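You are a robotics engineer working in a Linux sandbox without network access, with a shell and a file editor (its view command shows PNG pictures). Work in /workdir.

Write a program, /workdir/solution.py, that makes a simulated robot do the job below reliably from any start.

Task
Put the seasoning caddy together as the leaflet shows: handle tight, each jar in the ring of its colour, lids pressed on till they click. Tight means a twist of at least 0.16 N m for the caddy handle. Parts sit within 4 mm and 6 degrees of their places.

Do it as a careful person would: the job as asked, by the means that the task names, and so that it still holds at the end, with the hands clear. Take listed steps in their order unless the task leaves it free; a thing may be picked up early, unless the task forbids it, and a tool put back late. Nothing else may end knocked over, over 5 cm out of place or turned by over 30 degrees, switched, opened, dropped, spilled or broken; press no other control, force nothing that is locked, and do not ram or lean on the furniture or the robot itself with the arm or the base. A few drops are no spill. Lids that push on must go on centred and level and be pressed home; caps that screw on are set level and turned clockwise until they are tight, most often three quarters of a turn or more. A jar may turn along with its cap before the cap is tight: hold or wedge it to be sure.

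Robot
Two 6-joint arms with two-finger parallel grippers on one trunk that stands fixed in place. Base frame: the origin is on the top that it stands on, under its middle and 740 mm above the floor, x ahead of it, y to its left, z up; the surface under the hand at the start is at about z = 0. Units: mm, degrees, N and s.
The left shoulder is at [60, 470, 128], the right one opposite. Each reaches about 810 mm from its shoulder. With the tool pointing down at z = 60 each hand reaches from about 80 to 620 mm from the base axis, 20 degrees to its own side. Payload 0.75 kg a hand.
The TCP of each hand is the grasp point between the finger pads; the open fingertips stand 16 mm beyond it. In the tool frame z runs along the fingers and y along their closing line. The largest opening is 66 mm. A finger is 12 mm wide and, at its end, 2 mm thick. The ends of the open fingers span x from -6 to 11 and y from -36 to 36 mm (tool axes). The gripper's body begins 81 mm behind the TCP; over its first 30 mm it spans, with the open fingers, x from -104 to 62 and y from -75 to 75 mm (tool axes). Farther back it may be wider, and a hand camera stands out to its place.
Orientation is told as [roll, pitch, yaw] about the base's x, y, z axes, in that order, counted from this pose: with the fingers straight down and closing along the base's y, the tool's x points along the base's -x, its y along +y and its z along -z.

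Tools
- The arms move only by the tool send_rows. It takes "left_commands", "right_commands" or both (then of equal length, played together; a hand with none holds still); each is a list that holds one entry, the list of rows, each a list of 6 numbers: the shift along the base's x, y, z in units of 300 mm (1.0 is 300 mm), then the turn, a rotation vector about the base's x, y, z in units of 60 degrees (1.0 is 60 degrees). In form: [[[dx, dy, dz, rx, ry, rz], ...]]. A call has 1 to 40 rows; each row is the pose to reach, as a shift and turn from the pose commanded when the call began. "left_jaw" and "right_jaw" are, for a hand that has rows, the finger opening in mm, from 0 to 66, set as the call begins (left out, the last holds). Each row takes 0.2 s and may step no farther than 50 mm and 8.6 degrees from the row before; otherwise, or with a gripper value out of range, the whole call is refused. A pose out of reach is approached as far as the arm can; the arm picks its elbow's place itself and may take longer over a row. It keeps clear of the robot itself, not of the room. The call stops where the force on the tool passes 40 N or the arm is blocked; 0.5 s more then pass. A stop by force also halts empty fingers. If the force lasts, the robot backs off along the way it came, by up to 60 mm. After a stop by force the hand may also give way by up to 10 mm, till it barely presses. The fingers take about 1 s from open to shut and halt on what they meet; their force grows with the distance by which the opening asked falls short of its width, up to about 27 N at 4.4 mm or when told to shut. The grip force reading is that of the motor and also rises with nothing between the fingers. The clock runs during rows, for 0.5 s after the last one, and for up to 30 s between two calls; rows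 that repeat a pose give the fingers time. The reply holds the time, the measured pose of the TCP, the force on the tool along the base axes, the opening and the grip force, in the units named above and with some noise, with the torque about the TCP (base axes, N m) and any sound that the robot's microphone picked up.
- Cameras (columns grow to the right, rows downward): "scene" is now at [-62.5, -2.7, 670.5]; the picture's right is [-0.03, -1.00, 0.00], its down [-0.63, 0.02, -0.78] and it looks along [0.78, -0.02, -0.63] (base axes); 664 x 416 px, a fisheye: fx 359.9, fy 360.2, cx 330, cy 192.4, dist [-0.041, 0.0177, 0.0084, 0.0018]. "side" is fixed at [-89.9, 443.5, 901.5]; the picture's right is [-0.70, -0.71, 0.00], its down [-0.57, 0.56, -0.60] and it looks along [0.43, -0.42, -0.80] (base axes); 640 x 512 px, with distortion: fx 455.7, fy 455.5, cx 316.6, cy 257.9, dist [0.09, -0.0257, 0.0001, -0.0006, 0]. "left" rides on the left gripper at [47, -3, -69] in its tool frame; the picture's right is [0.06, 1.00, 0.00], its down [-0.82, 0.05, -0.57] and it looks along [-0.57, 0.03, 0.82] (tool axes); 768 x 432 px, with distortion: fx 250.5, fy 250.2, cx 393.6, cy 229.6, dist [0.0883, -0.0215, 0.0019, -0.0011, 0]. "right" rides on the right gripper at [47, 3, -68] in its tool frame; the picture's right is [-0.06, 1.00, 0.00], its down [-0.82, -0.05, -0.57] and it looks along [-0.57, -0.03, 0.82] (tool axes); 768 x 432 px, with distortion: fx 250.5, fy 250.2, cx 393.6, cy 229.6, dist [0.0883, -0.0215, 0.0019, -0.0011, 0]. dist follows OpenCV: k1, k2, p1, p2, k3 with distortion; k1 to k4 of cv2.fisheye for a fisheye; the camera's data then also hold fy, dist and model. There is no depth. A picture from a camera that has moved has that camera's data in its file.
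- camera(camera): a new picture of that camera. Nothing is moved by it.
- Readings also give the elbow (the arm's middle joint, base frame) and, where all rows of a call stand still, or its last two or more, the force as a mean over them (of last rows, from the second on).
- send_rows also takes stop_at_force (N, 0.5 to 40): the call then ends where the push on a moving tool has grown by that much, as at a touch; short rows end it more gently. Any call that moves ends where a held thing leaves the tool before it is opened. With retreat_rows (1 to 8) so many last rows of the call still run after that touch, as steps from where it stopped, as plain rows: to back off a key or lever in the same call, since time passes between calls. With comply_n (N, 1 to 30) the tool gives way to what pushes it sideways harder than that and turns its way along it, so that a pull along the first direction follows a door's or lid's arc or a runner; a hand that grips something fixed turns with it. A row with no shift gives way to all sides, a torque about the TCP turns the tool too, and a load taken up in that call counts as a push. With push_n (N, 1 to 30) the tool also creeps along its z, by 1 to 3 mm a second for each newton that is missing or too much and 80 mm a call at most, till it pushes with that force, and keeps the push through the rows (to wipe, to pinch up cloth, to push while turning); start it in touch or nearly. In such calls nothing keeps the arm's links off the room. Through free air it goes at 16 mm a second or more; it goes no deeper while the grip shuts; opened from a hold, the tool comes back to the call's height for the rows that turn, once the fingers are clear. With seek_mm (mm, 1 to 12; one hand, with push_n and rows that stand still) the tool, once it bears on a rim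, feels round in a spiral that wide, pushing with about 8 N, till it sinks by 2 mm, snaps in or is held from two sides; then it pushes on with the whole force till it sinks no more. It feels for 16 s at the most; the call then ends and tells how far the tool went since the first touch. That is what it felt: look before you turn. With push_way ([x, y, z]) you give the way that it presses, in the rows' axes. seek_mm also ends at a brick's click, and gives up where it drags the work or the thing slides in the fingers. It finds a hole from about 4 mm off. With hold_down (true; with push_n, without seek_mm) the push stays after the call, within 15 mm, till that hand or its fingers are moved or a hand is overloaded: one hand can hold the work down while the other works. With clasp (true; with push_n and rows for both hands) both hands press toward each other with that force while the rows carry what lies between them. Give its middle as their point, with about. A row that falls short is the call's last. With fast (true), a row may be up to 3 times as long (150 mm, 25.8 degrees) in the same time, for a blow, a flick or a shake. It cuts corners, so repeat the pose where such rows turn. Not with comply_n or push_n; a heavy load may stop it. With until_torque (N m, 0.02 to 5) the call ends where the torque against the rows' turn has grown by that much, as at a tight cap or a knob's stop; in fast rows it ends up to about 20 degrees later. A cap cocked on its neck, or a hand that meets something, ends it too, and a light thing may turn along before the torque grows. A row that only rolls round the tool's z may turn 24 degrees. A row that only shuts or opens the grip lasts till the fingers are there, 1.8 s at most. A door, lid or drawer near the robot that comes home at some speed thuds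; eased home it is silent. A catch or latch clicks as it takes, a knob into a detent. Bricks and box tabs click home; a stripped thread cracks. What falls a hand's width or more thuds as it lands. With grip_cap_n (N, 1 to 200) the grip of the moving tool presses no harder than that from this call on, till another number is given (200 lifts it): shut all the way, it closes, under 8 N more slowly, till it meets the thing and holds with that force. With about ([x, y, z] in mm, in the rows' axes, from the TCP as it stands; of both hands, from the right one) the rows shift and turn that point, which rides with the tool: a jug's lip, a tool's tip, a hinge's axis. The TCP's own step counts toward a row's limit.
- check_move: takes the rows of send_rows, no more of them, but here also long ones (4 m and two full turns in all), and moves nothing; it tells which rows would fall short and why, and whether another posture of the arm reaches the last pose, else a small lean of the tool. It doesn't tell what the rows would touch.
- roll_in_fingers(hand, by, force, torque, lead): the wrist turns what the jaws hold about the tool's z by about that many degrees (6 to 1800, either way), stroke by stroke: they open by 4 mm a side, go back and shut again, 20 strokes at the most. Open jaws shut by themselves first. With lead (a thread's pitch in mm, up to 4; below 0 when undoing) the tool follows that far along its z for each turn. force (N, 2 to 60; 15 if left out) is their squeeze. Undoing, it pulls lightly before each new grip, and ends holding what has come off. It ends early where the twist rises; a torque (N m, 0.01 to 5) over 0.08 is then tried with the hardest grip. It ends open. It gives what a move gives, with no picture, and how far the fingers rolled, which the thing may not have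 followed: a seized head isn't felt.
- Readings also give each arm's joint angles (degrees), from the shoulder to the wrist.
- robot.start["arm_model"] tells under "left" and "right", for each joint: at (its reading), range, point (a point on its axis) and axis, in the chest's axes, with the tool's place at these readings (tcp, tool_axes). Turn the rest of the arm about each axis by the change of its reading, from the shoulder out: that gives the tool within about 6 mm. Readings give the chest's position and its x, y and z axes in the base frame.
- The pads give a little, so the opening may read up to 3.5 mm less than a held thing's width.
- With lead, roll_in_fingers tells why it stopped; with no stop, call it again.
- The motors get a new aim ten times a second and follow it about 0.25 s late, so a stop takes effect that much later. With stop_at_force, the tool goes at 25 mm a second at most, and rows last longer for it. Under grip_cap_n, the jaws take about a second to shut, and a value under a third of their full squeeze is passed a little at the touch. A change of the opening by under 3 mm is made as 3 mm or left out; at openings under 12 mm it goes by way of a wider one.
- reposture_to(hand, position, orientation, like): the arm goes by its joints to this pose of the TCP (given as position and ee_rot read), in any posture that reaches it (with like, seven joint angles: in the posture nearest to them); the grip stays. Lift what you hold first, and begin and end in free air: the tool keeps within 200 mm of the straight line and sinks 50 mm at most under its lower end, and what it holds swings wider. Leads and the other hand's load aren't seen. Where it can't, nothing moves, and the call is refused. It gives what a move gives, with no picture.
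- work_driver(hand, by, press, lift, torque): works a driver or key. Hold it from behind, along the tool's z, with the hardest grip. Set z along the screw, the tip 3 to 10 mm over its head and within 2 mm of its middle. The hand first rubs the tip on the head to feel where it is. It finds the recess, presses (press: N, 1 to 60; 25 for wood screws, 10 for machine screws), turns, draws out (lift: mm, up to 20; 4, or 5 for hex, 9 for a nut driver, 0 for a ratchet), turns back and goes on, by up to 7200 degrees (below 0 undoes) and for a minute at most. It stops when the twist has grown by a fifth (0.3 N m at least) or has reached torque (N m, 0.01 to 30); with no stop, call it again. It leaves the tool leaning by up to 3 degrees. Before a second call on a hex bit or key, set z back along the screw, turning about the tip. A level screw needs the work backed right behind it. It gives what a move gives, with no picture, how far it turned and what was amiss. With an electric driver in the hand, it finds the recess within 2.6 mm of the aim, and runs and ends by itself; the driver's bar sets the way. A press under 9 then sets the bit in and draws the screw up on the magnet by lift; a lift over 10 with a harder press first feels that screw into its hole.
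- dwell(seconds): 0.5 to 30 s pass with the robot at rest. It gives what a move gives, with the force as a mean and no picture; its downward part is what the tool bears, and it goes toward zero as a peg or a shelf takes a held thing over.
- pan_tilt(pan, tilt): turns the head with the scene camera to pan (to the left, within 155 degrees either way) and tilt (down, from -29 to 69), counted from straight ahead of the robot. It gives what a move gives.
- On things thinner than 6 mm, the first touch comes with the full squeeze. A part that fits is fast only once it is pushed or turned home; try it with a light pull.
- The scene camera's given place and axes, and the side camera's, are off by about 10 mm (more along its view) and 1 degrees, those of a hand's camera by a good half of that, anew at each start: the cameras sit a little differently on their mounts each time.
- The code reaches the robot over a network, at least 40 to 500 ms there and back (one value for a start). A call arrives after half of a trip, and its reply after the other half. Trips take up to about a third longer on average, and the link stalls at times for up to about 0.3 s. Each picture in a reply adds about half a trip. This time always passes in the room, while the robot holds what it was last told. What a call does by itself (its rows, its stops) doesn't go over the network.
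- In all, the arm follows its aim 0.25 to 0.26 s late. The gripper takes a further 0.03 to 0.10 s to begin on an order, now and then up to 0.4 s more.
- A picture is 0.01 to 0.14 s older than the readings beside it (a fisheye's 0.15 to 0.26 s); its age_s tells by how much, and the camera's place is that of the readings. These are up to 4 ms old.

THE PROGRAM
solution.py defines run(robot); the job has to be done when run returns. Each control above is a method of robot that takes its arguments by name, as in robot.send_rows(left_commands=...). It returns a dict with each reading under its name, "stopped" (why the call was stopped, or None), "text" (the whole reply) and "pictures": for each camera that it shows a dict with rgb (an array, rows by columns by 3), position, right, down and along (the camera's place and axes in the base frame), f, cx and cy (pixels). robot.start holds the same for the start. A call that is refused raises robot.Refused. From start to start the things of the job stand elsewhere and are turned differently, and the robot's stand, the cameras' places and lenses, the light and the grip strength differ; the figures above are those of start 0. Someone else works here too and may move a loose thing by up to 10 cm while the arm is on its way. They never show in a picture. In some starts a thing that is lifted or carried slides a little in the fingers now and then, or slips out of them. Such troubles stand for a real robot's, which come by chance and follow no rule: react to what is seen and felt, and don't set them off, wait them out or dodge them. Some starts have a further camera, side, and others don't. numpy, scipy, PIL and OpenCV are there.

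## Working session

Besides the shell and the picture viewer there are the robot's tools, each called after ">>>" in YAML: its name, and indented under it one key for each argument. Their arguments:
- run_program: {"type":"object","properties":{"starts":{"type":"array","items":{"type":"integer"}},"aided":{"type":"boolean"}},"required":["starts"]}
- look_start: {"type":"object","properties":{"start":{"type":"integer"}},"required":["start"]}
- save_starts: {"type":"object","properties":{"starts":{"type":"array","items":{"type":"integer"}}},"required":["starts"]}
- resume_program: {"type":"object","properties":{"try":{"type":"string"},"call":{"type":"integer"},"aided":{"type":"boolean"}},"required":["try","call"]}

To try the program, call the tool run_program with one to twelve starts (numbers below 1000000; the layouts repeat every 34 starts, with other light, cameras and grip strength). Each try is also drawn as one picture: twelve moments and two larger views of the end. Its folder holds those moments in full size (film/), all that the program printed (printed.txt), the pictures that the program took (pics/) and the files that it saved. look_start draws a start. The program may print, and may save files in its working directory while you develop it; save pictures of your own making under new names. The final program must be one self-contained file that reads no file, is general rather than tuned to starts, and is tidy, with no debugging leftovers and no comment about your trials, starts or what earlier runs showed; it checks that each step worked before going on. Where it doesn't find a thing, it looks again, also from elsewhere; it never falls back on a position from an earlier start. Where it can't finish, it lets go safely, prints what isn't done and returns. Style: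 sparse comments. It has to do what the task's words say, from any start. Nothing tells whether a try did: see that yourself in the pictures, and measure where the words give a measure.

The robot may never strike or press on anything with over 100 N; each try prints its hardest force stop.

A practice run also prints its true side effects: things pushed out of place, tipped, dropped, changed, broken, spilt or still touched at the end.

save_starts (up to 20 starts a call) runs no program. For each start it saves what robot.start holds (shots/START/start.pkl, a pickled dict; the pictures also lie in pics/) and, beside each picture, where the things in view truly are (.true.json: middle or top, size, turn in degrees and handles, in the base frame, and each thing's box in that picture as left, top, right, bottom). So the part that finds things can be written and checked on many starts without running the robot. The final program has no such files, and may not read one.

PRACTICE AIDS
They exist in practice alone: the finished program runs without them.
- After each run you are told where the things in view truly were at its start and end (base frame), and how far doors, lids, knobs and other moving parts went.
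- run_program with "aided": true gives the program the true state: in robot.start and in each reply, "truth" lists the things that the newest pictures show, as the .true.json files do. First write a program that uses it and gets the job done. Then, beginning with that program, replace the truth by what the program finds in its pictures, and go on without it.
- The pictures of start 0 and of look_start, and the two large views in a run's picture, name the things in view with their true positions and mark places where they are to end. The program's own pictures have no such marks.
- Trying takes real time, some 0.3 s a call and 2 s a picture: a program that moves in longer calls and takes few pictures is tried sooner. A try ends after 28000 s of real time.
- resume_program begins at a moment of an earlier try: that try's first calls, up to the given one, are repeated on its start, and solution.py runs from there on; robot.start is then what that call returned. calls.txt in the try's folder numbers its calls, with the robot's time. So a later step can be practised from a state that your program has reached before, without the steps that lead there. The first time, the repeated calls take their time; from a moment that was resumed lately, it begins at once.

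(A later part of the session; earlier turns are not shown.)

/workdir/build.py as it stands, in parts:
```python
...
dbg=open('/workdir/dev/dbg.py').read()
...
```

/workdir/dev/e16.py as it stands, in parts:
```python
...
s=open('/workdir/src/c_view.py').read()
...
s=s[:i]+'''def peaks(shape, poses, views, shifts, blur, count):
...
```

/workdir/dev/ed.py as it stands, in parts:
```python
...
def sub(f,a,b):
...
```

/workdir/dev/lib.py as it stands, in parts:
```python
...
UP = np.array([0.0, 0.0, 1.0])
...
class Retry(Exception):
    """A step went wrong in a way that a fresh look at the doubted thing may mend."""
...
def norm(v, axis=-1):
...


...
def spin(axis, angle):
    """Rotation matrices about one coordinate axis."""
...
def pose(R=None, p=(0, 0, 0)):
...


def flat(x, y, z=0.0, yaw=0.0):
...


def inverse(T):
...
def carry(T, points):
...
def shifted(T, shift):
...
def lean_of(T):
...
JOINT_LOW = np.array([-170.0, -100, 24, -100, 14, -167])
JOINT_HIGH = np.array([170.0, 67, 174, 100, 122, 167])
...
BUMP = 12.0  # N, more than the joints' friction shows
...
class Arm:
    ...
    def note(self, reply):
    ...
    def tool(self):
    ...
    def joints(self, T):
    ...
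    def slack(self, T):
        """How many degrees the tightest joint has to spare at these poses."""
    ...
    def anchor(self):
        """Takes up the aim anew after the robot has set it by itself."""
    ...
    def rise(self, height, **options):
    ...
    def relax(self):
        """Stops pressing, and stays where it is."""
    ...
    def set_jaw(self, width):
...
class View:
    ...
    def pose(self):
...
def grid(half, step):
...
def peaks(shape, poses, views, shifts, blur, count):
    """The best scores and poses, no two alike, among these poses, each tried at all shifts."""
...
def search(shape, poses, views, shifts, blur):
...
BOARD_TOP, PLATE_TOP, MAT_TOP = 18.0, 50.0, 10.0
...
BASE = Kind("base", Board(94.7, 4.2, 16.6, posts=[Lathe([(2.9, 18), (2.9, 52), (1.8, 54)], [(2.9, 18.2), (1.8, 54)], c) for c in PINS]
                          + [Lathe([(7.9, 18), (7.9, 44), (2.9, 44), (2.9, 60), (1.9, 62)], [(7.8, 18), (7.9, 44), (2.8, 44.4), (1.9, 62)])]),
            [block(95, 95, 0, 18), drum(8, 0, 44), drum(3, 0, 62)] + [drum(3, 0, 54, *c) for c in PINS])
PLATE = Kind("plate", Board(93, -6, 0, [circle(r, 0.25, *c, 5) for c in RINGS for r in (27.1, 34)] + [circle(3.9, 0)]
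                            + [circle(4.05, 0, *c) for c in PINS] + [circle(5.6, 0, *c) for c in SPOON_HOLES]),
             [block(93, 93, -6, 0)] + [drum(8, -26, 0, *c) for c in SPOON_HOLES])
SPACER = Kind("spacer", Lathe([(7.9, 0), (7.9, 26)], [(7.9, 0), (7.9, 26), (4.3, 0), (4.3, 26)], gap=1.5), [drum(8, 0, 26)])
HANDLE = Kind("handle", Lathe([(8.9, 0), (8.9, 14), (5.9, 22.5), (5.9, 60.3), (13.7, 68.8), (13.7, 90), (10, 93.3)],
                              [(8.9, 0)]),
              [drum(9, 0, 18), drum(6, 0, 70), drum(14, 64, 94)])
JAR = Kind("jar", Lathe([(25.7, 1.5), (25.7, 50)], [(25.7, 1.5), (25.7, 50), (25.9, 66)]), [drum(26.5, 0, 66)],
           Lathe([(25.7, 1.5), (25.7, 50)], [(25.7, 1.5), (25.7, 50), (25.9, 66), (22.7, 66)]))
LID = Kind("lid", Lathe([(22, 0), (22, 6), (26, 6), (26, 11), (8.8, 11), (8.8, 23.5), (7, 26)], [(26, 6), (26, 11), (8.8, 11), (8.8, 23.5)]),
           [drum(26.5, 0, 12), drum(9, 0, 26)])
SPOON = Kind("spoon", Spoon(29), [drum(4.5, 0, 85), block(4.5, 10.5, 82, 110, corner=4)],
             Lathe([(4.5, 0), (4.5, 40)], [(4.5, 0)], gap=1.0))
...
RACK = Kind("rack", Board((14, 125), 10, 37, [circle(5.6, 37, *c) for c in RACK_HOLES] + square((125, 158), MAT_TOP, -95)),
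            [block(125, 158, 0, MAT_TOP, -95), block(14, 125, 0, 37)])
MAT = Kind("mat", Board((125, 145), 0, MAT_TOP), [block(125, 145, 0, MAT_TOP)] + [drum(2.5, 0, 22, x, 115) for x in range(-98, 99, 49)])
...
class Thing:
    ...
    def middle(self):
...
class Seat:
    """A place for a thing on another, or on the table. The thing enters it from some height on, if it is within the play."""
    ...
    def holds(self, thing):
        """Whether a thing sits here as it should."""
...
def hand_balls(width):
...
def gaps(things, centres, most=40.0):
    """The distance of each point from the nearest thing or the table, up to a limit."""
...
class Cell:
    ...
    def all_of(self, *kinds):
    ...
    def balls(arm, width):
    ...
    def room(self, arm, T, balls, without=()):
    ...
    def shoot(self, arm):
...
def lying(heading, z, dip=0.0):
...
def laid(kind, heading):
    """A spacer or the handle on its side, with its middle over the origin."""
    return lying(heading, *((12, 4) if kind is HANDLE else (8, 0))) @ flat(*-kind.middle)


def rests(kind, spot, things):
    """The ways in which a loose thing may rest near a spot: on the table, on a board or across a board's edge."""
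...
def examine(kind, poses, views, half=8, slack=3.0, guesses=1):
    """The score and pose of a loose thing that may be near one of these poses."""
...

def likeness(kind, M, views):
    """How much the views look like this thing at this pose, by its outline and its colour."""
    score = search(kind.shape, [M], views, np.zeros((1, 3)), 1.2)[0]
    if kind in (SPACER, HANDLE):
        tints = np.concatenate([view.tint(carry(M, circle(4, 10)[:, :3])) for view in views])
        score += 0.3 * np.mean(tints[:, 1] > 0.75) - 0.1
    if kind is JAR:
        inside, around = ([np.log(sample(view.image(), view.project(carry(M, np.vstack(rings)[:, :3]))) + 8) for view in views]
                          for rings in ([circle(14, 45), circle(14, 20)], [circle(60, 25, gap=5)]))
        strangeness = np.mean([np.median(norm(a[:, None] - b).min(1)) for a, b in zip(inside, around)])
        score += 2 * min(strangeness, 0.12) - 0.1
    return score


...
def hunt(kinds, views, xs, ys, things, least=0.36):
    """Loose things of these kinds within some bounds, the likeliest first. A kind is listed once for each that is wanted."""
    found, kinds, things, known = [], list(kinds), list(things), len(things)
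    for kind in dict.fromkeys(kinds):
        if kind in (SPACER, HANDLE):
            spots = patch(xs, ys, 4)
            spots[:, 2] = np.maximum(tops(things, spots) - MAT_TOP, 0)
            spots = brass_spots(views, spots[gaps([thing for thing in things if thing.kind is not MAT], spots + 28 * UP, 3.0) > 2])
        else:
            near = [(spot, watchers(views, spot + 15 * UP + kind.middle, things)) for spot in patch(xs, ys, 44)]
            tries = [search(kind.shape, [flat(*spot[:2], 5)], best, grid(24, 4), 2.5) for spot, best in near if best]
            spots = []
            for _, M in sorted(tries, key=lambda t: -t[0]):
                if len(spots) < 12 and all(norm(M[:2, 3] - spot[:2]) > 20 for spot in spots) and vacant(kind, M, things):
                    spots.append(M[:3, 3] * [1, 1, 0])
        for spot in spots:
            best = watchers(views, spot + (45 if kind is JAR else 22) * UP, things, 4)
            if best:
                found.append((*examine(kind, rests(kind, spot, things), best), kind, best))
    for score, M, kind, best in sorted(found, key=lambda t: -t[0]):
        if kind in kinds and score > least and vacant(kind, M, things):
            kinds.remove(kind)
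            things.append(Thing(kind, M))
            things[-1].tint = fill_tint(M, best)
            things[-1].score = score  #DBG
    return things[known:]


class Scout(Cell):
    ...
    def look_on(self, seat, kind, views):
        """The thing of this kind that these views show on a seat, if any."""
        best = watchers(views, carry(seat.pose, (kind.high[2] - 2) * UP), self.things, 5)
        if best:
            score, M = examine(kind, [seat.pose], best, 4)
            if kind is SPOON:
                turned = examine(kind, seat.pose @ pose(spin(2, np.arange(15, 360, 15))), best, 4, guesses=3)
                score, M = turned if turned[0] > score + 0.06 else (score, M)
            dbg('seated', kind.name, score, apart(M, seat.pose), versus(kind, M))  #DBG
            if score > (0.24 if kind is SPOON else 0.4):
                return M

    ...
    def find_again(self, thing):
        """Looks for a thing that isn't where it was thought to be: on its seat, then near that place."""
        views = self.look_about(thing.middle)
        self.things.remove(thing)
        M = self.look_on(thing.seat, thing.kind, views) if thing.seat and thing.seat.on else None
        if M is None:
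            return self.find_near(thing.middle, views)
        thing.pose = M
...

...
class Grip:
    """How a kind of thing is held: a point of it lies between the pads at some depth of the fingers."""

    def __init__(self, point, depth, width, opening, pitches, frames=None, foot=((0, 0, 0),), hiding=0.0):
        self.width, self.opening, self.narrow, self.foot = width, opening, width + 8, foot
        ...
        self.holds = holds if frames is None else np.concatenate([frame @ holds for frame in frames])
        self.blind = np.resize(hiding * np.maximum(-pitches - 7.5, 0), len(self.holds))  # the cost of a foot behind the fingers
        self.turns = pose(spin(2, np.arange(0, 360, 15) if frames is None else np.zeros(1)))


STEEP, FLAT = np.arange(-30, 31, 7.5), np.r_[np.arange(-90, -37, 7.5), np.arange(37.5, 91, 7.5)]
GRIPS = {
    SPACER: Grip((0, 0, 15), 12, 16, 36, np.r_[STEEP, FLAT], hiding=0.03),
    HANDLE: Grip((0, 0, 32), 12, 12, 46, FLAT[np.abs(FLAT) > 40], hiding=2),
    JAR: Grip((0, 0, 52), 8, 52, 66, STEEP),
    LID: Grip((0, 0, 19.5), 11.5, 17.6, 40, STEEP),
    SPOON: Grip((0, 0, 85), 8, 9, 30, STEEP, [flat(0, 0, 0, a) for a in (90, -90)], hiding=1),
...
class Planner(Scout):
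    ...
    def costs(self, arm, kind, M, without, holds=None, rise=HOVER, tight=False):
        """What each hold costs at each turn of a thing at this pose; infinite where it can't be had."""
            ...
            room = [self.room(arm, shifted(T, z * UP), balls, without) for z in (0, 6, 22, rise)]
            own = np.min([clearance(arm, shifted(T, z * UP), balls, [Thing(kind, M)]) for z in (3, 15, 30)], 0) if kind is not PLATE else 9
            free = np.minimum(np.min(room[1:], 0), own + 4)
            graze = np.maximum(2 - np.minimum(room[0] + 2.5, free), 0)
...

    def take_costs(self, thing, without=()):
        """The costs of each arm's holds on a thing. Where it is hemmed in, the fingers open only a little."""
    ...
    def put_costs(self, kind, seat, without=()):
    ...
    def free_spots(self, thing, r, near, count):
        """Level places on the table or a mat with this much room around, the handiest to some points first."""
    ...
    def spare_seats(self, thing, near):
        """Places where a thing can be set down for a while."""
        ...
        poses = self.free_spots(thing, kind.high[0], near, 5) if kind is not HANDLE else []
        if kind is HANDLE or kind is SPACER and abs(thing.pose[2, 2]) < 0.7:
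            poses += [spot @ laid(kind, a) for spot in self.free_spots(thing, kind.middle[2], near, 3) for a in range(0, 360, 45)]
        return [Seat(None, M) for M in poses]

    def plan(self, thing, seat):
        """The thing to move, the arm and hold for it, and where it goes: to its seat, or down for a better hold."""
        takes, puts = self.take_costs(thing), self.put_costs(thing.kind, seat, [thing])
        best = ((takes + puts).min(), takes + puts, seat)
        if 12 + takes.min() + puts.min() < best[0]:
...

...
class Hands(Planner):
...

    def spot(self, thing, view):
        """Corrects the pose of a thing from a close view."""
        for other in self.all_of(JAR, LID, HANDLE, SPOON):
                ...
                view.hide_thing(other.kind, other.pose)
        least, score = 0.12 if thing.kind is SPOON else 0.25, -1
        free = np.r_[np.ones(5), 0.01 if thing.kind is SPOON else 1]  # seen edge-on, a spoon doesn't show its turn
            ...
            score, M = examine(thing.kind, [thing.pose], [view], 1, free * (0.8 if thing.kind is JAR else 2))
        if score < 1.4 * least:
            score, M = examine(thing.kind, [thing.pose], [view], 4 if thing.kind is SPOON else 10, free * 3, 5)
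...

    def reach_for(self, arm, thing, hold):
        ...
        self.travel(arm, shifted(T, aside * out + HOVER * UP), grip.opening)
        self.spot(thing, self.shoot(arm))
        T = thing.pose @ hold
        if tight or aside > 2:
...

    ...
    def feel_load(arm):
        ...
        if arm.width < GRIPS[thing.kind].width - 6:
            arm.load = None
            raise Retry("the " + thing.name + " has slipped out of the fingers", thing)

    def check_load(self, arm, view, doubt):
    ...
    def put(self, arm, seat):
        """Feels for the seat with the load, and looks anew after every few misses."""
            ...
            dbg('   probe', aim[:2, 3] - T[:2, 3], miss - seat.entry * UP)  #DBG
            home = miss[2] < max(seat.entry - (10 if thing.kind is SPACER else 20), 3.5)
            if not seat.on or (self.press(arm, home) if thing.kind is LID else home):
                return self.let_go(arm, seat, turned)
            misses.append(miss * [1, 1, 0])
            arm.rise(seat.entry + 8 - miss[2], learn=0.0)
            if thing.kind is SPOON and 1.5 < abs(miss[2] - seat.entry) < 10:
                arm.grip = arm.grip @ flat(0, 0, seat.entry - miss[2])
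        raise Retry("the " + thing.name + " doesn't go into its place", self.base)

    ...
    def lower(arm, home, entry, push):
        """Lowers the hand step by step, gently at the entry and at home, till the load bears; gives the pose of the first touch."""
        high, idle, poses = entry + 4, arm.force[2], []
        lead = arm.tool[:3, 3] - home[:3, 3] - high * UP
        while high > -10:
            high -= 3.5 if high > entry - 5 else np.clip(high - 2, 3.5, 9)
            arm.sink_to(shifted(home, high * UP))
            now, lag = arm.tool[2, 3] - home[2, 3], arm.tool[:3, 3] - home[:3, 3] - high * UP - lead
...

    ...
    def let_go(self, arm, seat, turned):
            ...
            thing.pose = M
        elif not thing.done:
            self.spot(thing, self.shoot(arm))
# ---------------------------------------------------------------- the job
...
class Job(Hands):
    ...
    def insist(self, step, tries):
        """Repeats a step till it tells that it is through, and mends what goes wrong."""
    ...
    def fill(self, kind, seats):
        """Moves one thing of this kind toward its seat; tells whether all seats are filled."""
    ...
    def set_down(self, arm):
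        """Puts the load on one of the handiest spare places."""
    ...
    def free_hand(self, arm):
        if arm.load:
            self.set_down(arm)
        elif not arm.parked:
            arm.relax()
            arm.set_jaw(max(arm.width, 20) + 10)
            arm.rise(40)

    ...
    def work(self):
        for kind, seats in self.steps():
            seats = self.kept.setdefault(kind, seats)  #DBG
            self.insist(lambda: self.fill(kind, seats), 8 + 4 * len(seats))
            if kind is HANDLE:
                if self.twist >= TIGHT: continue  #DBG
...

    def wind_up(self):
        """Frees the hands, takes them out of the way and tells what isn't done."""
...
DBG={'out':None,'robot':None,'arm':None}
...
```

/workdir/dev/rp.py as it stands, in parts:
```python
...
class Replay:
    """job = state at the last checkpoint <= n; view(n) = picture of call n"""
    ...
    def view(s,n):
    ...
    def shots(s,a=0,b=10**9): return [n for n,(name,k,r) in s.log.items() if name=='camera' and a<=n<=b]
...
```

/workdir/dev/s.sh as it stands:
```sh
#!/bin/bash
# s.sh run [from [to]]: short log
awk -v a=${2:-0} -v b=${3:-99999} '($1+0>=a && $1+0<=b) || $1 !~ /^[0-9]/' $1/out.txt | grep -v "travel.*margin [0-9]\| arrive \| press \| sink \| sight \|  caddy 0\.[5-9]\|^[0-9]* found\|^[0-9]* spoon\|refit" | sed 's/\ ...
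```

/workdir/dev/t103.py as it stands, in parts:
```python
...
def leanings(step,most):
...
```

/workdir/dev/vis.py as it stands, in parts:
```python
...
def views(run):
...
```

```bash
cd /workdir && W=190 dev/s.sh runs/036_start106 627 660 | cut -c1-170 | tail -32; ls runs/036_start106/ck_6*; grep -E '^ *(65[0-9]) ' runs/036_start106/arm.txt | cut -c1-220
```

```text
627 spot lid 0.73 [-0.5 0.4 0.8 0 0 0] T[-125 -150 -77.2] tilt 0/0
627 plan lid [125 -74.6 13.8] 0.00 left hold 4 cost 0.00 0.00 0.00 to [324 -11.1 80.3] 0.00 True
630 spot lid 0.73 [-0.6 -0.1 0.6 0 0 0] T[-126 -150 -76.5] tilt 0/0
636 closed 17.30 [0.5 0.1 0.7 0.1 0.2 0.2]
639 load 17.30 0.68 85 [-0.1 -0.1 0.4 -0.6 -0.3 0] 0.72 84 [-0.1 -0.4 0.6 -2.4 -0.2 0.2] T[74.3 -82.5 27.2] tilt 1/0
644 probe [0 0] [-1.3 -4.8 17]
647 probe [0 0] [-2.6 -4.7 16]
650 load 18.10 0.31 89 [0.3 0 -0.7 -0.2 0 0] 0.52 77 [1.3 0 -6.3 -7.7 -8.2 0.4] alt T[72.6 -85.4 28.6] tilt 12/0
652 probe [0 0] [6.3 0.2 25]
655 RETRY the hand was stopped: stopped in row 2 (left hand): the force on the tool passed its limit at 41 N (the readings are from after the stop); the commanded pose is
655 RETRY there is no room to set down the lid
655 RETRY there is no room to set down the lid
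655 RETRY there is no room to set down the lid
655 RETRY there is no room to set down the lid
655 RETRY there is no room to set down the lid
655 RETRY there is no room to set down the lid
runs/036_start106/ck_627.pkl
651 left 6 learn 0.90 miss [6.4 1.5 21.2 -1.8 -0.7 0.1] dq [7.9 -12.4 -16.9 -4.1 11.7 4.7] q [-55.9 40.2 48.0 -11.4 87.6 -52.8] F [1.2 1.0 26.8] w 18.10 
652 left 2 learn 0.00 miss [4.9 1.0 13.3 -1.0 -0.5 0.7] dq [5.0 -6.9 -12.5 -0.5 7.8 -3.9] q [-55.9 39.6 49.1 -11.4 86.5 -53.2] F [4.3 -1.0 37.6] w 18.10 
653 left 3 learn 0.00 miss [-0.3 -0.6 17.1 -1.0 -0.3 0.1] dq [0.6 -10.1 -13.6 -2.9 13.1 -2.8] q [-55.8 38.6 50.9 -11.8 84.7 -52.8] F [-0.2 2.6 39.2] w 18.40 
654 left 5 learn 0.45 miss [5.3 -1.8 19.9 -1.9 -1.0 0.4] dq [4.2 -9.3 -20.0 -1.9 7.9 -1.4] q [-56.2 40.5 47.7 -11.2 87.2 -53.4] F [2.4 0.4 34.6] w 18.60 
655 left 2 learn 0.00 miss [2.4 -6.7 15.6 -2.4 -1.0 0.3] dq [0 -5.9 -17.3 -5.1 -2.7 -2.3] q [-56.4 40.4 48.6 -11.7 85.5 -53.3] F [3.4 -4.7 14.5] w 18.60 stopped in row 2 (left hand): the force on the tool passed its limi
656 left 3 learn 0.00 miss [0 2.3 3.7 0.4 -0.2 0.1] dq [0 -4.2 -0.1 4.0 5.8 -2.1] q [-56.4 40.0 49.7 -11.3 85.0 -53.3] F [0.9 -2.8 1.7] w 0.00 
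657 left 3 learn 0.00 miss [-0.3 1.6 2.3 0.5 0 0] dq [-0.5 0 -5.0 3.6 9.0 -2.6] q [-56.5 40.0 50.3 -11.2 84.2 -53.1] F [-0.1 -1.5 2.4] w 0.00 
658 left 3 learn 0.00 miss [-0.2 2.1 -0.8 0.8 0.3 0] dq [0.4 2.8 -4.3 2.0 9.6 -1.9] q [-56.4 40.8 51.4 -11.4 83.2 -52.8] F [-3.5 4.5 -0.5] w 0.00 
659 left 3 learn 0.00 miss [0 -0.1 4.9 0 0 -0.1] dq [-0.1 -0.4 -8.8 0.4 9.1 -0.7] q [-56.4 40.7 52.0 -11.5 82.1 -52.4] F [2.6 -4.7 6.9] w 0.00 
```

```bash
cd /workdir && grep -hE ' probe ' runs/0{2[7-9],3}*_start*/out.txt | awk '{z=$NF; gsub(/\]/,"",z); if (z+0>6) print}' | cut -c1-80; cat > dev/t105.py <<'E'
from rp import *
R=Replay('036_start106',627); job=R.job; arm=job.arms[0]
arm.note(R.log[655][2]); arm.anchor()
lid=min(job.all_of(LID),key=lambda t:norm(t.middle-[125,-75,13])); arm.load=lid; arm.grip=inverse(GRIPS[LID].holds[4])@pose(spin(0,-8)@spin(1,-8))
seats=job.spare_seats(lid,[arm.shoulder])
print([s.pose[:3,3] for s in seats]); print([job.costs(arm,LID,s.pose,[lid],inverse(arm.grip)[None]).min() for s in seats])
print(len(job.all_of(LID)),[t.middle.round() for t in job.all_of(LID)])
E
python3 dev/t105.py; sed -n '650,660p' runs/036_start106/calls.txt | cut -c1-200
```

```text
601    probe [0 0] [12.0 -0.3 16.6]
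605    probe [0 0] [-4.1 8.0 15.5]
610    probe [0 0] [-2.8 6.7 18.8]
614    probe [0 0] [-2.1 4.1 18.1]
644    probe [0 0] [-1.3 -4.8 17.0]
647    probe [0 0] [-2.6 -4.7 16.0]
652    probe [0 0] [6.3 0.2 25.0]
[array([125.,  75.,   0.]), array([290., 210.,  10.]), array([230., 210.,  10.]), array([140., 150.,   0.]), array([350., 210.,  10.])]
[np.float64(2.541213513898338), np.float64(2.541213513898338), np.float64(2.541213513898338), np.float64(2.541213513898338), np.float64(2.541213513898338)]
4 [array([125., -75.,  14.]), array([329.,  70.,  93.]), array([245.,  73.,  94.]), array([242., -10.,  93.])]
650 1252.3 s camera
651 1254.9 s send_rows
652 1256.2 s send_rows
653 1257.7 s send_rows
654 1259.5 s send_rows
655 1260.8 s send_rows
656 1264.3 s send_rows
657 1265.8 s send_rows
658 1267.2 s send_rows
659 1268.8 s send_rows
660 1270.3 s send_rows
```

```bash
cd /workdir && cat >> dev/t105.py <<'E'
class Stop(Exception): pass
def follow(rows,jaw=None): print('follow',len(rows),(np.minimum(arm.joints(rows)-JOINT_LOW,JOINT_HIGH-arm.joints(rows))).min(0)); raise Stop
arm.follow=follow; job.arms[1].parked=True
DBG['out']=sys.stdout
print(job.room(arm,arm.tool[None],job.balls(arm,18)),job.room(arm,arm.tool[None],hand_balls(18)),arm.slack(arm.tool))
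for s in seats:
    try: job.put(arm,s)
    except Retry as e: print('Retry',e)
    except Stop: pass
E
python3 dev/t105.py | tail -12; grep -E '^655' runs/036_start106/out.txt | cut -c1-120 | head -8
```

```text
[np.float64(2.541213513898338), np.float64(2.541213513898338), np.float64(2.541213513898338), np.float64(2.541213513898338), np.float64(2.541213513898338)]
4 [array([125., -75.,  14.]), array([329.,  70.,  93.]), array([245.,  73.,  94.]), array([242., -10.,  93.])]
[6.50254224] [22.19074994] 24.585863914193318
follow 18 [ 91.50350981  22.73918343   1.93460406  87.90536243  18.1582877
 104.0844786 ]
follow 19 [113.62306535  22.73918343   1.93460406  87.90536243  18.1582877
 106.62740392]
follow 19 [113.62306535  22.73918343   1.93460406  87.90536243  18.1582877
 109.47511768]
follow 19 [97.84374215 22.73918343  1.93460406 87.90536243 18.1582877  95.76189955]
follow 16 [113.60869254  24.58610496  11.33108671  88.23641683  24.76256584
 111.1633861 ]
655 RETRY the hand was stopped: stopped in row 2 (left hand): the force on the tool passed its limit at 41 N (the readin
655 RETRY there is no room to set down the lid
655 RETRY there is no room to set down the lid
655 RETRY there is no room to set down the lid
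655 RETRY there is no room to set down the lid
655 RETRY there is no room to set down the lid
655 RETRY there is no room to set down the lid
```

```bash
cd /workdir && cat dev/ed.py && cat > dev/e29.py <<'E'
from ed import *
sub('h','''def likeness(kind, M, views):''','''def leanings(step, most):
    """Turns that spread a thing's axis evenly, up to some lean."""
    return pose(np.array([spin(2, a) @ spin(1, lean) for lean in range(0, most + 1, step)
                          for a in np.linspace(0, 360, int(360 * np.sin(np.radians(lean)) / step) + 1, endpoint=False)]))


def examine_jar(M, views, things):
    """The score and pose of a jar that is near a pose, and may stand, lean on something or lie on its side."""
    middle, spot = flat(*JAR.middle), carry(M, JAR.middle) * [1, 1, 0]
    poses, shifts = leanings(15, 105) @ inverse(middle), np.vstack([grid(25, 5) + z * UP for z in range(0, 51, 5)])
    poses = shifted(poses, spot - carry(poses, JAR.skin)[..., 2:].min(1) * UP)
    guesses = [search(JAR.shape, guess @ middle @ leanings(5, 10) @ inverse(middle), views, shifts[norm(shifts) < 8] * 0.6, 2.5)[1]
               for _, guess in peaks(JAR.shape, poses, views, shifts, 2.5, 8)]
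    found = [examine(JAR, [guess], views, 2) for guess in [M] + guesses]
    found += [examine(JAR, [flat(*spot[:2], z)], views, 14) for z in (0, MAT_TOP, BOARD_TOP)]
    boards = [thing for thing in things if thing.kind in (MAT, RACK, BASE)]
    merits = [score + 0.03 * (lean_of(M) < 1) + 0.02 * min(gaps(boards, carry(M, JAR.skin)).min() + 1.5, 0) for score, M in found]
    return found[np.argmax(merits)]


def likeness(kind, M, views):''')
sub('h','''                found.append((*examine(kind, rests(kind, spot, things), best), kind, best))
''','''                found.append((*examine(kind, rests(kind, spot, things), best), kind, best))
    found.sort(key=lambda t: -t[0])
    for i in [i for i, entry in enumerate(found) if entry[2] is JAR][:kinds.count(JAR) + 2]:
        score, M, kind, best = found[i]
        if score < 0.62 or lean_of(M) > 1:
            better, M = examine_jar(M, best, things)
            found[i] = (max(score, better - 0.1), M, kind, best)
''')
sub('i','''                score, M = turned if turned[0] > score + 0.06 else (score, M)
''','''                score, M = turned if turned[0] > score + 0.06 else (score, M)
            elif kind is JAR:
                score, M = examine_jar(M, best, self.things)
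''')
sub('i','''        self.things.remove(thing)
        M = self.look_on''','''        self.things.remove(thing)
        if thing.done:
            thing.done, thing.seat.thing = False, None
        M = self.look_on''')
sub('j','''    JAR: Grip((0, 0, 52), 8, 52, 66, STEEP),''','''    JAR: Grip((0, 0, 52), 8, 52, 66, np.r_[STEEP, FLAT], sideways=60),''')
sub('j','''foot=((0, 0, 0),), hiding=0.0):''','''foot=((0, 0, 0),), hiding=0.0, sideways=0.0):''')
sub('j','''        self.blind = np.resize(hiding * np.maximum(-pitches - 7.5, 0), len(self.holds))  # the cost of a foot behind the fingers
''','''        blind = hiding * np.maximum(-pitches - 7.5, 0) + sideways * (np.abs(pitches) > 35)
        self.blind = np.resize(blind, len(self.holds))  # the cost of a hold that shows the foot badly
''')
sub('j','''for z in (3, 15, 30)], 0) if kind is not PLATE else 9
            free = np.minimum(np.min(room[1:], 0), own + 4)''','''for z in (3, 15, 30)], 0)
            free = np.minimum(np.min(room[1:], 0), 13 if kind is PLATE or arm.load else own + 4)''')
sub('j','''        if kind is HANDLE or kind is SPACER and abs(thing.pose[2, 2]) < 0.7:
            poses += [spot @ laid(kind, a) for spot in self.free_spots(thing, kind.middle[2], near, 3) for a in range(0, 360, 45)]''',
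'''        if kind is HANDLE or kind is not LID and abs(thing.pose[2, 2]) < 0.7:
            spots = self.free_spots(thing, max(kind.middle[2], 1.5 * kind.high[0]), near, 3)
            poses += [spot @ laid(kind, a) for spot in spots for a in range(0, 360, 45)]''')
sub('h','''    """A spacer or the handle on its side, with its middle over the origin."""
    return lying(heading, *((12, 4) if kind is HANDLE else (8, 0))) @ flat(*-kind.middle)''','''    """A round thing on its side, with its middle over the origin."""
    return lying(heading, *((12, 4) if kind is HANDLE else (kind.high[0], 0))) @ flat(*-kind.middle)''')
sub('j','''        takes, puts = self.take_costs(thing), self.put_costs(thing.kind, seat, [thing])
        best =''','''        takes = self.take_costs(thing)
        if thing.kind is JAR and lean_of(thing.pose) > 5:
            seat = self.level_seat(thing, takes)
        puts = self.put_costs(thing.kind, seat, [thing])
        best =''')
sub('j','''    def plan(self, thing, seat):''','''    def level_seat(self, thing, takes):
        """The handiest place to stand a thing up."""
        def cost(seat):
            puts = self.put_costs(thing.kind, seat, [thing])
            return min((takes + puts).min(), 200 + puts.min())

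        seats = [Seat(None, M) for M in self.free_spots(thing, thing.kind.high[0], [self.arms[takes.min(1).argmin()].shoulder], 8)]
        if not seats:
            raise Retry("there is no room to stand the " + thing.name + " up")
        return min(seats, key=cost)

    def plan(self, thing, seat):''')
sub('j','''    def spot(self, thing, view):
        """Corrects the pose of a thing from a close view."""''','''    def spot(self, thing, view, strict=False):
        """Corrects the pose of a thing from a close view."""''')
sub('j','''        least, score = 0.12 if thing.kind is SPOON else 0.25, -1''','''        least, score = {SPOON: 0.12, JAR: 0.48 if strict else 0.36}.get(thing.kind, 0.25), -1''')
sub('j','''        if score < 1.4 * least:''','''        if score < min(1.4 * least, 0.5):''')
sub('j','''            self.spot(thing, self.shoot(arm))
''' if False else '''        elif not thing.done:
            self.spot(thing, self.shoot(arm))''','''        elif not thing.done:
            self.spot(thing, self.shoot(arm), strict=True)''')
sub('j','''            arm.load = None
            raise Retry("the " + thing.name + " has slipped''','''            arm.load = None
            thing.pose = shifted(thing.pose, (carry(arm.tool @ arm.grip, thing.kind.middle) - thing.middle) * [1, 1, 0])
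            raise Retry("the " + thing.name + " has slipped''')
sub('j','''            home = miss[2] < max(seat.entry - (10 if thing.kind is SPACER else 20), 3.5)
''','''            home = miss[2] < max(seat.entry - {SPACER: 10, JAR: 25}.get(thing.kind, 20), 3.5)
''')
sub('j','''            misses.append(miss * [1, 1, 0])
            arm.rise(seat.entry + 8 - miss[2], learn=0.0)
''','''            misses.append(miss * [1, 1, 0])
            arm.rise(max(seat.entry + 8 - miss[2], 4), learn=0.0)
            if miss[2] > seat.entry + 12:
                raise Retry("something is in the way of the " + thing.name, seat.on)
''')
sub('j','''        high, idle, poses = entry + 4, arm.force[2], []
        lead = arm.tool[:3, 3] - home[:3, 3] - high * UP
''','''        high, idle, poses = entry + 4, arm.force[2], []
        lead = arm.tool[:3, 3] - home[:3, 3] - high * UP
        if lead[2] > 3 and idle > BUMP:
            return arm.tool
''')
sub('k','''        if arm.load:
            self.set_down(arm)
''','''        if arm.load:
            arm.relax()
            arm.set_jaw(0)
            self.feel_load(arm)
            self.set_down(arm)
''')
sub('k','''        for kind, seats in self.steps():
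            seats = self.kept.setdefault(kind, seats)  #DBG
            self.insist(lambda: self.fill(kind, seats), 8 + 4 * len(seats))
''','''        """Takes the steps in their order, and goes back to an earlier one that has come undone."""
        steps = []
        for kind, seats in self.steps():
            seats = self.kept.setdefault(kind, seats)  #DBG
            steps.append((kind, seats))
            self.insist(lambda: all(self.fill(*step) for step in steps), 10 + 4 * len(seats))
''')
E
cd dev && python3 e29.py; cd .. && python3 build.py && cat > dev/t106.py <<'E'
from rp import *
import time
def truth_of(t):
    t=t['things'] if isinstance(t,dict) else t
    return [x for x in t if x['name'].endswith(' jar')]
for run in sys.argv[1:]:
    n0=int([l for l in open(f'runs/{run}/out.txt') if 'found jar' in l][0].split()[0])
    R=Replay(run,n0+1); views=[];T={}
    for n in R.shots(0,n0):
        if R.log[n][1]['camera']=='scene': continue
        views.append(R.view(n))
        for x in truth_of(DBG['truth'] or []): T[x['name']]=x
    job=R.job; t0=time.time()
    things=[t for t in job.things if t.kind not in job.LOOSE or t.kind is SPOON]
    found=hunt([JAR]*4,views,*job.table,things)
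    o=''
    for jar in found:
        x=min(T.values(),key=lambda x:norm(jar.middle-x['centre']))
        o+=' | %.2f %2.0f/%2d %-11s'%(jar.score,lean_of(jar.pose),x['tilt'],(jar.middle-x['centre']).round().astype(int))
    print('%-13s'%run,o,'%.0fs'%(time.time()-t0),flush=True)
E
python3 dev/t106.py 029_start9 033_start60 033_start66 036_start106 029_start10 029_start16 032_start56 032_start59 033_start63 036_start102 036_start103
```

```text
import glob
def path(f): return glob.glob(f'/workdir/src/{f}_*.py')[0]
def sub(f,a,b):
    s=open(path(f)).read(); assert s.count(a)==1,(f,s.count(a),a); open(path(f),'w').write(s.replace(a,b))
def cut(f,start,end,new):
    """replace from start marker up to (not including) end marker"""
    s=open(path(f)).read(); assert s.count(start)==1,(f,s.count(start),start); i=s.index(start); j=s.index(end,i+1) if end else len(s)
    open(path(f),'w').write(s[:i]+new+s[j:])
029_start9     | 0.81  0/ 0 [-7 -1  0]  | 0.70  0/ 0 [-7 -1  0]  | 0.66  0/ 0 [-7 -1  0]  | 0.47 15/14 [-7 -2  0]  16s
033_start60    | 0.73  0/ 0 [-1 -1  0]  | 0.70  0/ 0 [-2  0  0]  | 0.70  0/ 0 [-2  0  0]  | 0.60  0/ 0 [ 0 -2 -1]  16s
033_start66    | 0.81  0/ 0 [4 1 0]     | 0.70  0/ 0 [4 1 0]     | 0.69  0/ 0 [4 0 0]     | 0.54  0/ 0 [ 4  1 -1]  17s
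036_start106   | 0.82  0/ 0 [-6 -3 -1]  | 0.64  0/ 0 [-7 -2 -1]  | 0.61 17/16 [-5 -3  1]  | 0.54 18/19 [-7 -3 -1]  15s
029_start10    | 0.67  0/ 0 [-6  4  0]  | 0.67  0/ 0 [-5  5  0]  | 0.65  0/ 0 [-5  4  1]  | 0.53 16/14 [-4  5  0]  13s
029_start16    | 0.71  0/ 0 [-3  0  0]  | 0.67  0/ 0 [-4  0  0]  | 0.59 16/16 [-3  0  1]  | 0.53  0/ 0 [-3  1  0]  17s
032_start56    | 0.82  0/ 0 [-2 -4  0]  | 0.69  0/ 0 [-3 -4  0]  | 0.64  0/ 0 [-3 -4 -1]  | 0.58 23/21 [-1 -4  0]  15s
032_start59    | 0.80  0/ 0 [5 2 1]     | 0.68 13/13 [5 1 0]     | 0.65  0/ 0 [6 3 0]     | 0.46 16/14 [5 2 1]     15s
033_start63    | 0.77  0/ 0 [ 2 -2  0]  | 0.74  0/ 0 [ 2 -3  0]  | 0.66  0/ 0 [ 1 -2  0]  | 0.61 13/15 [ 1 -3  0]  14s
036_start102   | 0.85  0/ 0 [-3  1  0]  | 0.74  0/ 0 [-4  1  0]  | 0.69  0/ 0 [-3  1  0]  | 0.59  0/ 0 [-2  0 -2]  15s
036_start103   | 0.75  0/ 0 [-1 -2  0]  | 0.69  0/ 0 [-1 -2  0]  | 0.64  0/ 0 [ 1 -1  0]  | 0.58  0/ 0 [-1 -2 -1]  16s
```

```bash
cd /workdir && cat > dev/x22.py <<'E'
def experiment(job,robot):
    job.grudges={kind: np.zeros((2, len(grip.holds))) for kind, grip in GRIPS.items()}
    steps=job.steps
    Job.steps=lambda self: itertools.islice(steps(),4)
    try: job.work()
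    except (GiveUp,Retry) as why: print('Stop:',why); dbg('STOP',why)
    finally: job.wind_up()
E
ls runs/036_start102/ck_4*; ls runs/036_start106/ck_4*; python3 build.py dbg runs/036_start102/ck_437.pkl dev/x22.py
```

```text
runs/036_start102/ck_414.pkl
runs/036_start102/ck_437.pkl
runs/036_start102/ck_456.pkl
runs/036_start102/ck_480.pkl
runs/036_start106/ck_416.pkl
runs/036_start106/ck_438.pkl
runs/036_start106/ck_459.pkl
runs/036_start106/ck_484.pkl
```

>>> resume_program:
  try: "036_start102"
  call: 437
  aided: true

```text
start 102: the program ran to its end; ended at 858 s after 97 calls; force stops 0; side effects: none; picture: runs/037_start102/film.png
truly, at the start (base frame, mm): caddy base middle [329.0, -19.0, 31.0], turned -103.0 degrees; brass spacer middle [136.0, 352.0, 13.0], turned -115.0 degrees; brass spacer middle [497.0, 207.0, 8.0], turned -92.0 degrees; brass spacer middle [501.0, 423.0, 8.0], turned -59.0 degrees; brass spacer middle [451.0, 368.0, 23.0], turned 4.0 degrees; jar holder plate middle [352.0, 246.0, 23.0], turned -93.0 degrees; chilli flake jar middle [340.0, -192.0, 43.0], turned -90.0 degrees; seasoning spoon middle [420.0, -210.0, 65.0], turned -90.0 degrees; sugar jar middle [327.0, -273.0, 43.0], turned 36.0 degrees; seasoning spoon middle [420.0, -280.0, 65.0], turned -90.0 degrees; peanut jar middle [340.0, -356.0, 43.0], turned -90.0 degrees; seasoning spoon middle [420.0, -350.0, 65.0], turned -90.0 degrees; green chilli jar middle [504.0, -393.0, 33.0], turned 79.0 degrees; seasoning spoon middle [420.0, -420.0, 65.0], turned -90.0 degrees; caddy handle middle [554.0, 398.0, 12.0], turned 71.0 degrees; jar lid middle [149.0, -112.0, 13.0], turned 25.0 degrees
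truly, at the end (base frame, mm): caddy base middle [326.0, -19.0, 31.0], turned -102.0 degrees; brass spacer middle [422.0, 42.0, 31.0], turned -32.0 degrees; brass spacer middle [265.0, 76.0, 31.0], turned -57.0 degrees; brass spacer middle [231.0, -80.0, 31.0], turned -5.0 degrees; brass spacer middle [388.0, -114.0, 31.0], turned -96.0 degrees; jar holder plate middle [327.0, -18.0, 37.0], turned -103.0 degrees; chilli flake jar middle [296.0, 33.0, 51.0], turned -71.0 degrees; seasoning spoon middle [420.0, -210.0, 65.0], turned -90.0 degrees; sugar jar middle [278.0, -49.0, 51.0], turned 84.0 degrees; seasoning spoon middle [420.0, -280.0, 65.0], turned -90.0 degrees; peanut jar middle [376.0, 13.0, 51.0], turned -41.0 degrees; seasoning spoon middle [420.0, -350.0, 65.0], turned -90.0 degrees; green chilli jar middle [360.0, -67.0, 51.0], turned 109.0 degrees; seasoning spoon middle [420.0, -420.0, 65.0], turned -90.0 degrees; caddy handle middle [326.0, -19.0, 97.0], turned -150.0 degrees; jar lid middle [149.0, -112.0, 13.0], turned 25.0 degrees
Not done: 4 x lid
Not done: 4 x spoon
```

```bash
cd /workdir && W=190 dev/s.sh runs/037_start102 436 575 | grep -vE 'sink|arrive' | cut -c1-170 | head -40; python3 build.py dbg runs/036_start106/ck_438.pkl dev/x22.py
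```

```text
437 DONE jar [-0.5 -0.8 0] 480.80 709.60
437 plan jar [336 -191 43.2] 0.03 right hold 4 cost 0.00 0.00 0.00 to [290 32.5 18] 0.00 True
439 spot jar 0.68 [0.1 -0.2 0 0 0 0] T[-3.8 0.8 0.2] tilt 0/0
444 closed 51.90 [0.8 0.8 0 0 0.2 0.1]
445 bent right [289 33.5 132] 1.72 [0 0 0]
446 RETRY the hand was stopped: stopped in row 8 (right hand): the held thing left the tool; the commanded pose is now the measured one
448 RETRY the jar has slipped out of the fingers
457 plan jar [502 -393 31.3] 0.01 right hold 3 cost 1.28 1.14 0.00 to [355 -67.4 18] 0.00 True
459 spot jar 0.60 [-1 1.6 0.1 0 0 0] T[-3 2 -1.6] tilt 0/0
464 closed 51.60 [-0.3 -0.3 0.5 0 0.1 0.1]
467 load 51.60 0.42 159 [1 0.1 -1.3 0.3 -0.1 0.3] 0.44 158 [1.1 0.1 -1.3 0.8 -0.1 -1.7] T[-4.5 0.5 0.6] tilt 1/0
478 probe [0 0] [1.1 0.7 -31.5]
482 spot jar 0.76 [0.8 1 0 0 0 0] T[-4.7 0.6 0.1] tilt 0/0
482 DONE jar [0.8 1 0] 480.80 778.40
482 plan jar [324 -272 43.3] 0.01 right hold 3 cost 1.28 1.14 0.00 to [272 -49.4 18.1] 0.00 True
484 spot jar 0.77 [-0.3 -0.4 0 0 0 0] T[-3.8 0.8 0.3] tilt 0/0
489 closed 51.60 [0.4 0.9 0.6 -0.2 0.1 -0.2]
492 load 51.60 0.36 161 [0.1 0.4 0.2 0.2 0.2 0.2] 0.37 166 [-0.7 0.1 -0.2 -0.9 3.9 -0.3] T[-4.5 -0.2 -0.3] tilt 0/1
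500 probe [0 0] [-0.5 -0.1 -31.9]
504 spot jar 0.75 [0.5 0.9 0 0 0 0] T[-5.1 0.4 0.1] tilt 0/0
504 DONE jar [0.5 0.9 0] 480.80 808.10
504 plan jar [336 -179 43.3] 0.02 right hold 3 cost 1.28 1.14 0.00 to [290 32.6 18.1] 0.00 True
506 spot jar 0.72 [0.1 -0.6 -0.2 0 0 0] T[-3.5 0.1 0.1] tilt 0/0
511 closed 51.30 [0.8 0.8 1.3 -0.2 0.1 0.1]
512 bent right [287 33.3 130] 0.15 [0.1 0 0]
515 load 51.30 0.53 156 [0 0.6 -1.4 0.4 0.3 0.2] 0.53 157 [0 0.6 -1.4 0.5 0.3 -0.2] T[-5.3 -0.2 1.3] tilt 0/0
526 probe [0 0] [0.6 0.4 -30.1]
530 spot jar 0.78 [0.8 0.8 0 0 0 0] T[-4.8 0.3 0.1] tilt 0/0
530 DONE jar [0.8 0.8 0] 480.80 850.60
534 mem 170 cpu 13.10
```

>>> resume_program:
  try: "036_start106"
  call: 438
  aided: true

```text
start 106: the program ran to its end; ended at 1149 s after 155 calls; force stops 0; side effects: none; picture: runs/038_start106/film.png
truly, at the start (base frame, mm): caddy base middle [293.0, 32.0, 31.0], turned -92.0 degrees; brass spacer middle [175.0, 429.0, 8.0], turned 88.0 degrees; brass spacer middle [202.0, 335.0, 23.0], turned -91.0 degrees; brass spacer middle [310.0, 481.0, 8.0], turned 177.0 degrees; brass spacer middle [492.0, 370.0, 13.0], turned -97.0 degrees; jar holder plate middle [317.0, 279.0, 23.0], turned -93.0 degrees; chilli flake jar middle [449.0, -73.0, 38.0], turned 70.0 degrees; seasoning spoon middle [423.0, -152.0, 65.0], turned -82.0 degrees; sugar jar middle [360.0, -220.0, 43.0], turned -32.0 degrees; seasoning spoon middle [434.0, -221.0, 65.0], turned -82.0 degrees; peanut jar middle [366.0, -308.0, 43.0], turned -82.0 degrees; seasoning spoon middle [444.0, -290.0, 65.0], turned -82.0 degrees; green chilli jar middle [432.0, -435.0, 39.0], turned -107.0 degrees; seasoning spoon middle [454.0, -360.0, 65.0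], turned -82.0 degrees; caddy handle middle [462.0, 491.0, 12.0], turned 110.0 degrees; jar lid middle [344.0, -132.0, 23.0], turned 79.0 degrees
truly, at the end (base frame, mm): caddy base middle [292.0, 33.0, 31.0], turned -93.0 degrees; brass spacer middle [217.0, 116.0, 31.0], turned 2.0 degrees; brass spacer middle [376.0, 109.0, 31.0], turned 174.0 degrees; brass spacer middle [369.0, -51.0, 31.0], turned -146.0 degrees; jar holder plate middle [291.0, 32.0, 37.0], turned -93.0 degrees; chilli flake jar middle [250.0, 76.0, 51.0], turned 143.0 degrees; seasoning spoon middle [423.0, -152.0, 65.0], turned -82.0 degrees; sugar jar middle [247.0, -6.0, 51.0], turned -113.0 degrees; seasoning spoon middle [434.0, -221.0, 65.0], turned -82.0 degrees; peanut jar middle [334.0, 74.0, 51.0], turned 19.0 degrees; seasoning spoon middle [444.0, -290.0, 65.0], turned -82.0 degrees; green chilli jar middle [332.0, -10.0, 51.0], turned -18.0 degrees; seasoning spoon middle [454.0, -360.0, 65.0], turned -82.0 degrees; caddy handle middle [292.0, 33.0, 97.0], turned 74.0 degrees; jar lid middle [344.0, -132.0, 23.0], turned 79.0 degrees; jar lid middle [145.0, 90.0, 13.0], turned -106.0 degrees
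Not done: 4 x lid
Not done: 4 x spoon
```

```bash
cd /workdir && W=190 dev/s.sh runs/038_start106 436 600 | grep -vE 'sink|arrive' | cut -c1-170 | head -60
```

```text
438 plan jar [447 -74.3 36] 12.03 right hold 3 cost 0.19 0.02 0.00 to [125 -75 0] 0.00 True
440 spot jar 0.61 [4.4 1.3 -0.2 0.6 -0.7 1.5] T[1.6 -0.4 -2.2] tilt 12/16
445 closed 54.30 [1 -0.2 -3 0.5 0 0.1]
446 bent right [122 -75.9 84.7] 11.06 [0.6 0.3 0]
449 load 54.00 0.17 154 [-0.3 -0.1 0.4 0.7 -0.5 0.9] 0.39 150 [-1 -0.5 -4 -9.7 -3.9 -0.7] alt T[-5.6 -1.8 0.8] tilt 10/11
452 probe [0 0] [1.5 0.1 0.6]
456 spot jar 0.70 [1.3 0.4 0.4 0 0 0] T[-4.7 -2.6 0.4] tilt 0/0
456 plan jar [354 -223 42.5] 0.04 right hold 4 cost 0.00 0.00 0.00 to [242 -10.2 17.5] 0.00 True
458 spot jar 0.70 [-0.1 0 0.2 0 0 0.1] T[-6.1 -2.9 -0.3] tilt 0/0
462 closed 51.80 [0.5 1.8 1.7 -0.7 -0.1 0.5]
465 load 51.80 0.46 161 [-0.4 0.2 -0.3 0.7 0.1 0] 0.46 162 [-0.1 0.2 -0.7 1.4 0.5 0.2] T[-5.9 -2 0.1] tilt 1/1
473 probe [0 0] [-0.2 1.4 -30.6]
477 spot jar 0.83 [-0.5 1.3 0.1 0 0 0] T[-5.6 -2.6 -0.4] tilt 0/0
477 DONE jar [-0.5 1.3 0.1] 757.60 925.20
477 plan jar [126 -74.6 33.4] 0.00 left hold 4 cost 0.00 0.00 0.00 to [246 74 17.5] 0.00 True
480 spot jar 0.76 [-0.1 0.6 -0.1 0 0 0] T[-4.8 -2.1 0.3] tilt 0/0
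485 closed 51.80 [0.1 0.2 1 -0.3 0.2 0.1]
488 load 51.80 0.41 167 [0.3 -0.2 -0.1 0.1 0 0] 0.44 166 [0.6 -0.2 -0.4 0.2 -0.3 0.1] T[-5.6 -2 0.5] tilt 1/1
496 probe [0 0] [-0.7 -0.7 -31]
500 spot jar 0.77 [-1.1 0.2 0 0 0 0] T[-4.8 -1.8 -0.6] tilt 0/0
500 DONE jar [-1.1 0.2 0] 969.10 932.70
500 plan jar [325 -21.7 50.7] 0.00 right hold 4 cost 0.00 0.00 0.00 to [326 -13.9 17.4] 0.00 True
503 spot jar 0.41 [2.2 -2.7 0 0 0 0] T[-3.4 -18.4 -13.3] tilt 0/44
509 closed 50.50 [-1 -0.8 0.3 0.1 0 -0.2]
512 load 50.50 0.18 160 [-0.3 -0.1 -0.1 0.7 0.6 0] 0.25 184 [4.6 0.1 11.6 -1.2 4.6 0.1] alt T[-2.3 -25 -25.7] tilt 4/43
523 probe [0 0] [-0.5 0.5 -27.2]
527 spot jar 0.42 [1.6 -7.2 0 0 0 0] T[-5.7 -15.5 -14.4] tilt 0/42
527 RETRY the jar is not where it was thought to be
538 seated jar 0.63 [0.2 -16.2 22.1 -8.6 56.6 145] T[-5.5 -2.5 -0.9] tilt 42/42
538 plan jar [327 -8.5 64.1] 42.03 right hold 14 cost 10.13 3.24 0.00 to [125 -75 0] 0.00 True
540 spot jar 0.55 [0.5 0.2 0 0.1 -0.1 1] T[-5.4 -2.4 -0.8] tilt 42/42
545 closed 51.30 [0.7 -0.1 -2.3 -0.3 0.2 -0.1]
548 load 51.30 0.38 173 [0.4 0.6 -0.4 0.1 -0.3 1.4] 0.36 172 [0.4 0.6 -0.3 0 -0.3 1.2] T[-5.4 -2.2 0] tilt 1/0
551 probe [0 0] [-3 -0.5 0.6]
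555 spot jar 0.56 [-3 0.8 0 0 0 0] T[-5 -2.2 0] tilt 0/0
555 plan jar [122 -74.2 33] 0.00 left hold 4 cost 0.00 0.00 0.00 to [326 -14.4 17.5] 0.00 True
558 spot jar 0.69 [0 0.3 0.2 0 0 0] T[-5.1 -1.9 0.2] tilt 0/0
564 closed 51.80 [0.3 -1.2 0.6 0.4 0.1 0]
565 bent left [328 -15.2 131] 0.05 [0 0.3 0.1]
567 load 51.80 0.44 165 [0.3 0 -0.7 -0.5 -0.1 0] 0.46 165 [0.3 0 -0.7 -0.6 -0.1 0.1] T[-5.4 -2.4 0.6] tilt 1/1
574 probe [0 0] [0.2 -0.9 -22.6]
585 probe [0 1] [0.1 1 -30.5]
589 spot jar 0.69 [0.5 1 0 0 0 0] T[-5.3 -2.6 -0.1] tilt 0/0
589 DONE jar [0.5 1 0] 1139.70 1081.90
593 mem 172 cpu 20.31
```

```bash
cd /workdir && cat > dev/x23.py <<'E'
def experiment(job,robot):
    job.grudges={kind: np.zeros((2, len(grip.holds))) for kind, grip in GRIPS.items()}
    steps=job.steps
    Job.steps=lambda self: itertools.islice(steps(),4)
    try:
        job.find_again([j for j in job.all_of(JAR) if j.colour=='red'][0])
        job.work()
    except (GiveUp,Retry) as why: print('Stop:',why); dbg('STOP',why)
    finally: job.wind_up()
E
ls runs/036_start102/ck_5*; python3 build.py dbg runs/036_start102/ck_549.pkl dev/x23.py
```

```text
runs/036_start102/ck_512.pkl
runs/036_start102/ck_526.pkl
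runs/036_start102/ck_549.pkl
runs/036_start102/ck_563.pkl
```

>>> resume_program:
  try: "036_start102"
  call: 549
  aided: true

```text
start 102: the program ran to its end; ended at 938 s after 51 calls; force stops 0; side effects: none; picture: runs/039_start102/film.png
truly, at the start (base frame, mm): caddy base middle [329.0, -19.0, 31.0], turned -103.0 degrees; brass spacer middle [136.0, 352.0, 13.0], turned -115.0 degrees; brass spacer middle [497.0, 207.0, 8.0], turned -92.0 degrees; brass spacer middle [501.0, 423.0, 8.0], turned -59.0 degrees; brass spacer middle [451.0, 368.0, 23.0], turned 4.0 degrees; jar holder plate middle [352.0, 246.0, 23.0], turned -93.0 degrees; chilli flake jar middle [340.0, -192.0, 43.0], turned -90.0 degrees; seasoning spoon middle [420.0, -210.0, 65.0], turned -90.0 degrees; sugar jar middle [327.0, -273.0, 43.0], turned 36.0 degrees; seasoning spoon middle [420.0, -280.0, 65.0], turned -90.0 degrees; peanut jar middle [340.0, -356.0, 43.0], turned -90.0 degrees; seasoning spoon middle [420.0, -350.0, 65.0], turned -90.0 degrees; green chilli jar middle [504.0, -393.0, 33.0], turned 79.0 degrees; seasoning spoon middle [420.0, -420.0, 65.0], turned -90.0 degrees; caddy handle middle [554.0, 398.0, 12.0], turned 71.0 degrees; jar lid middle [149.0, -112.0, 13.0], turned 25.0 degrees
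truly, at the end (base frame, mm): caddy base middle [326.0, -18.0, 31.0], turned -102.0 degrees; brass spacer middle [265.0, 76.0, 31.0], turned -57.0 degrees; brass spacer middle [231.0, -80.0, 31.0], turned -5.0 degrees; brass spacer middle [388.0, -114.0, 31.0], turned -96.0 degrees; jar holder plate middle [327.0, -18.0, 37.0], turned -103.0 degrees; chilli flake jar middle [273.0, -94.0, 83.0], turned -102.0 degrees; seasoning spoon middle [420.0, -210.0, 65.0], turned -90.0 degrees; sugar jar middle [296.0, 32.0, 51.0], turned 86.0 degrees; seasoning spoon middle [420.0, -280.0, 65.0], turned -90.0 degrees; peanut jar middle [376.0, 13.0, 51.0], turned -41.0 degrees; seasoning spoon middle [420.0, -350.0, 65.0], turned -90.0 degrees; green chilli jar middle [504.0, -393.0, 33.0], turned 79.0 degrees; seasoning spoon middle [420.0, -420.0, 65.0], turned -90.0 degrees; caddy handle middle [326.0, -18.0, 97.0], turned -150.0 degrees; jar lid middle [149.0, -112.0, 13.0], turned 25.0 degrees; jar lid middle [245.0, -274.0, 23.0], turned 90.0 degrees
Not done: 4 x lid
Not done: 4 x spoon
```

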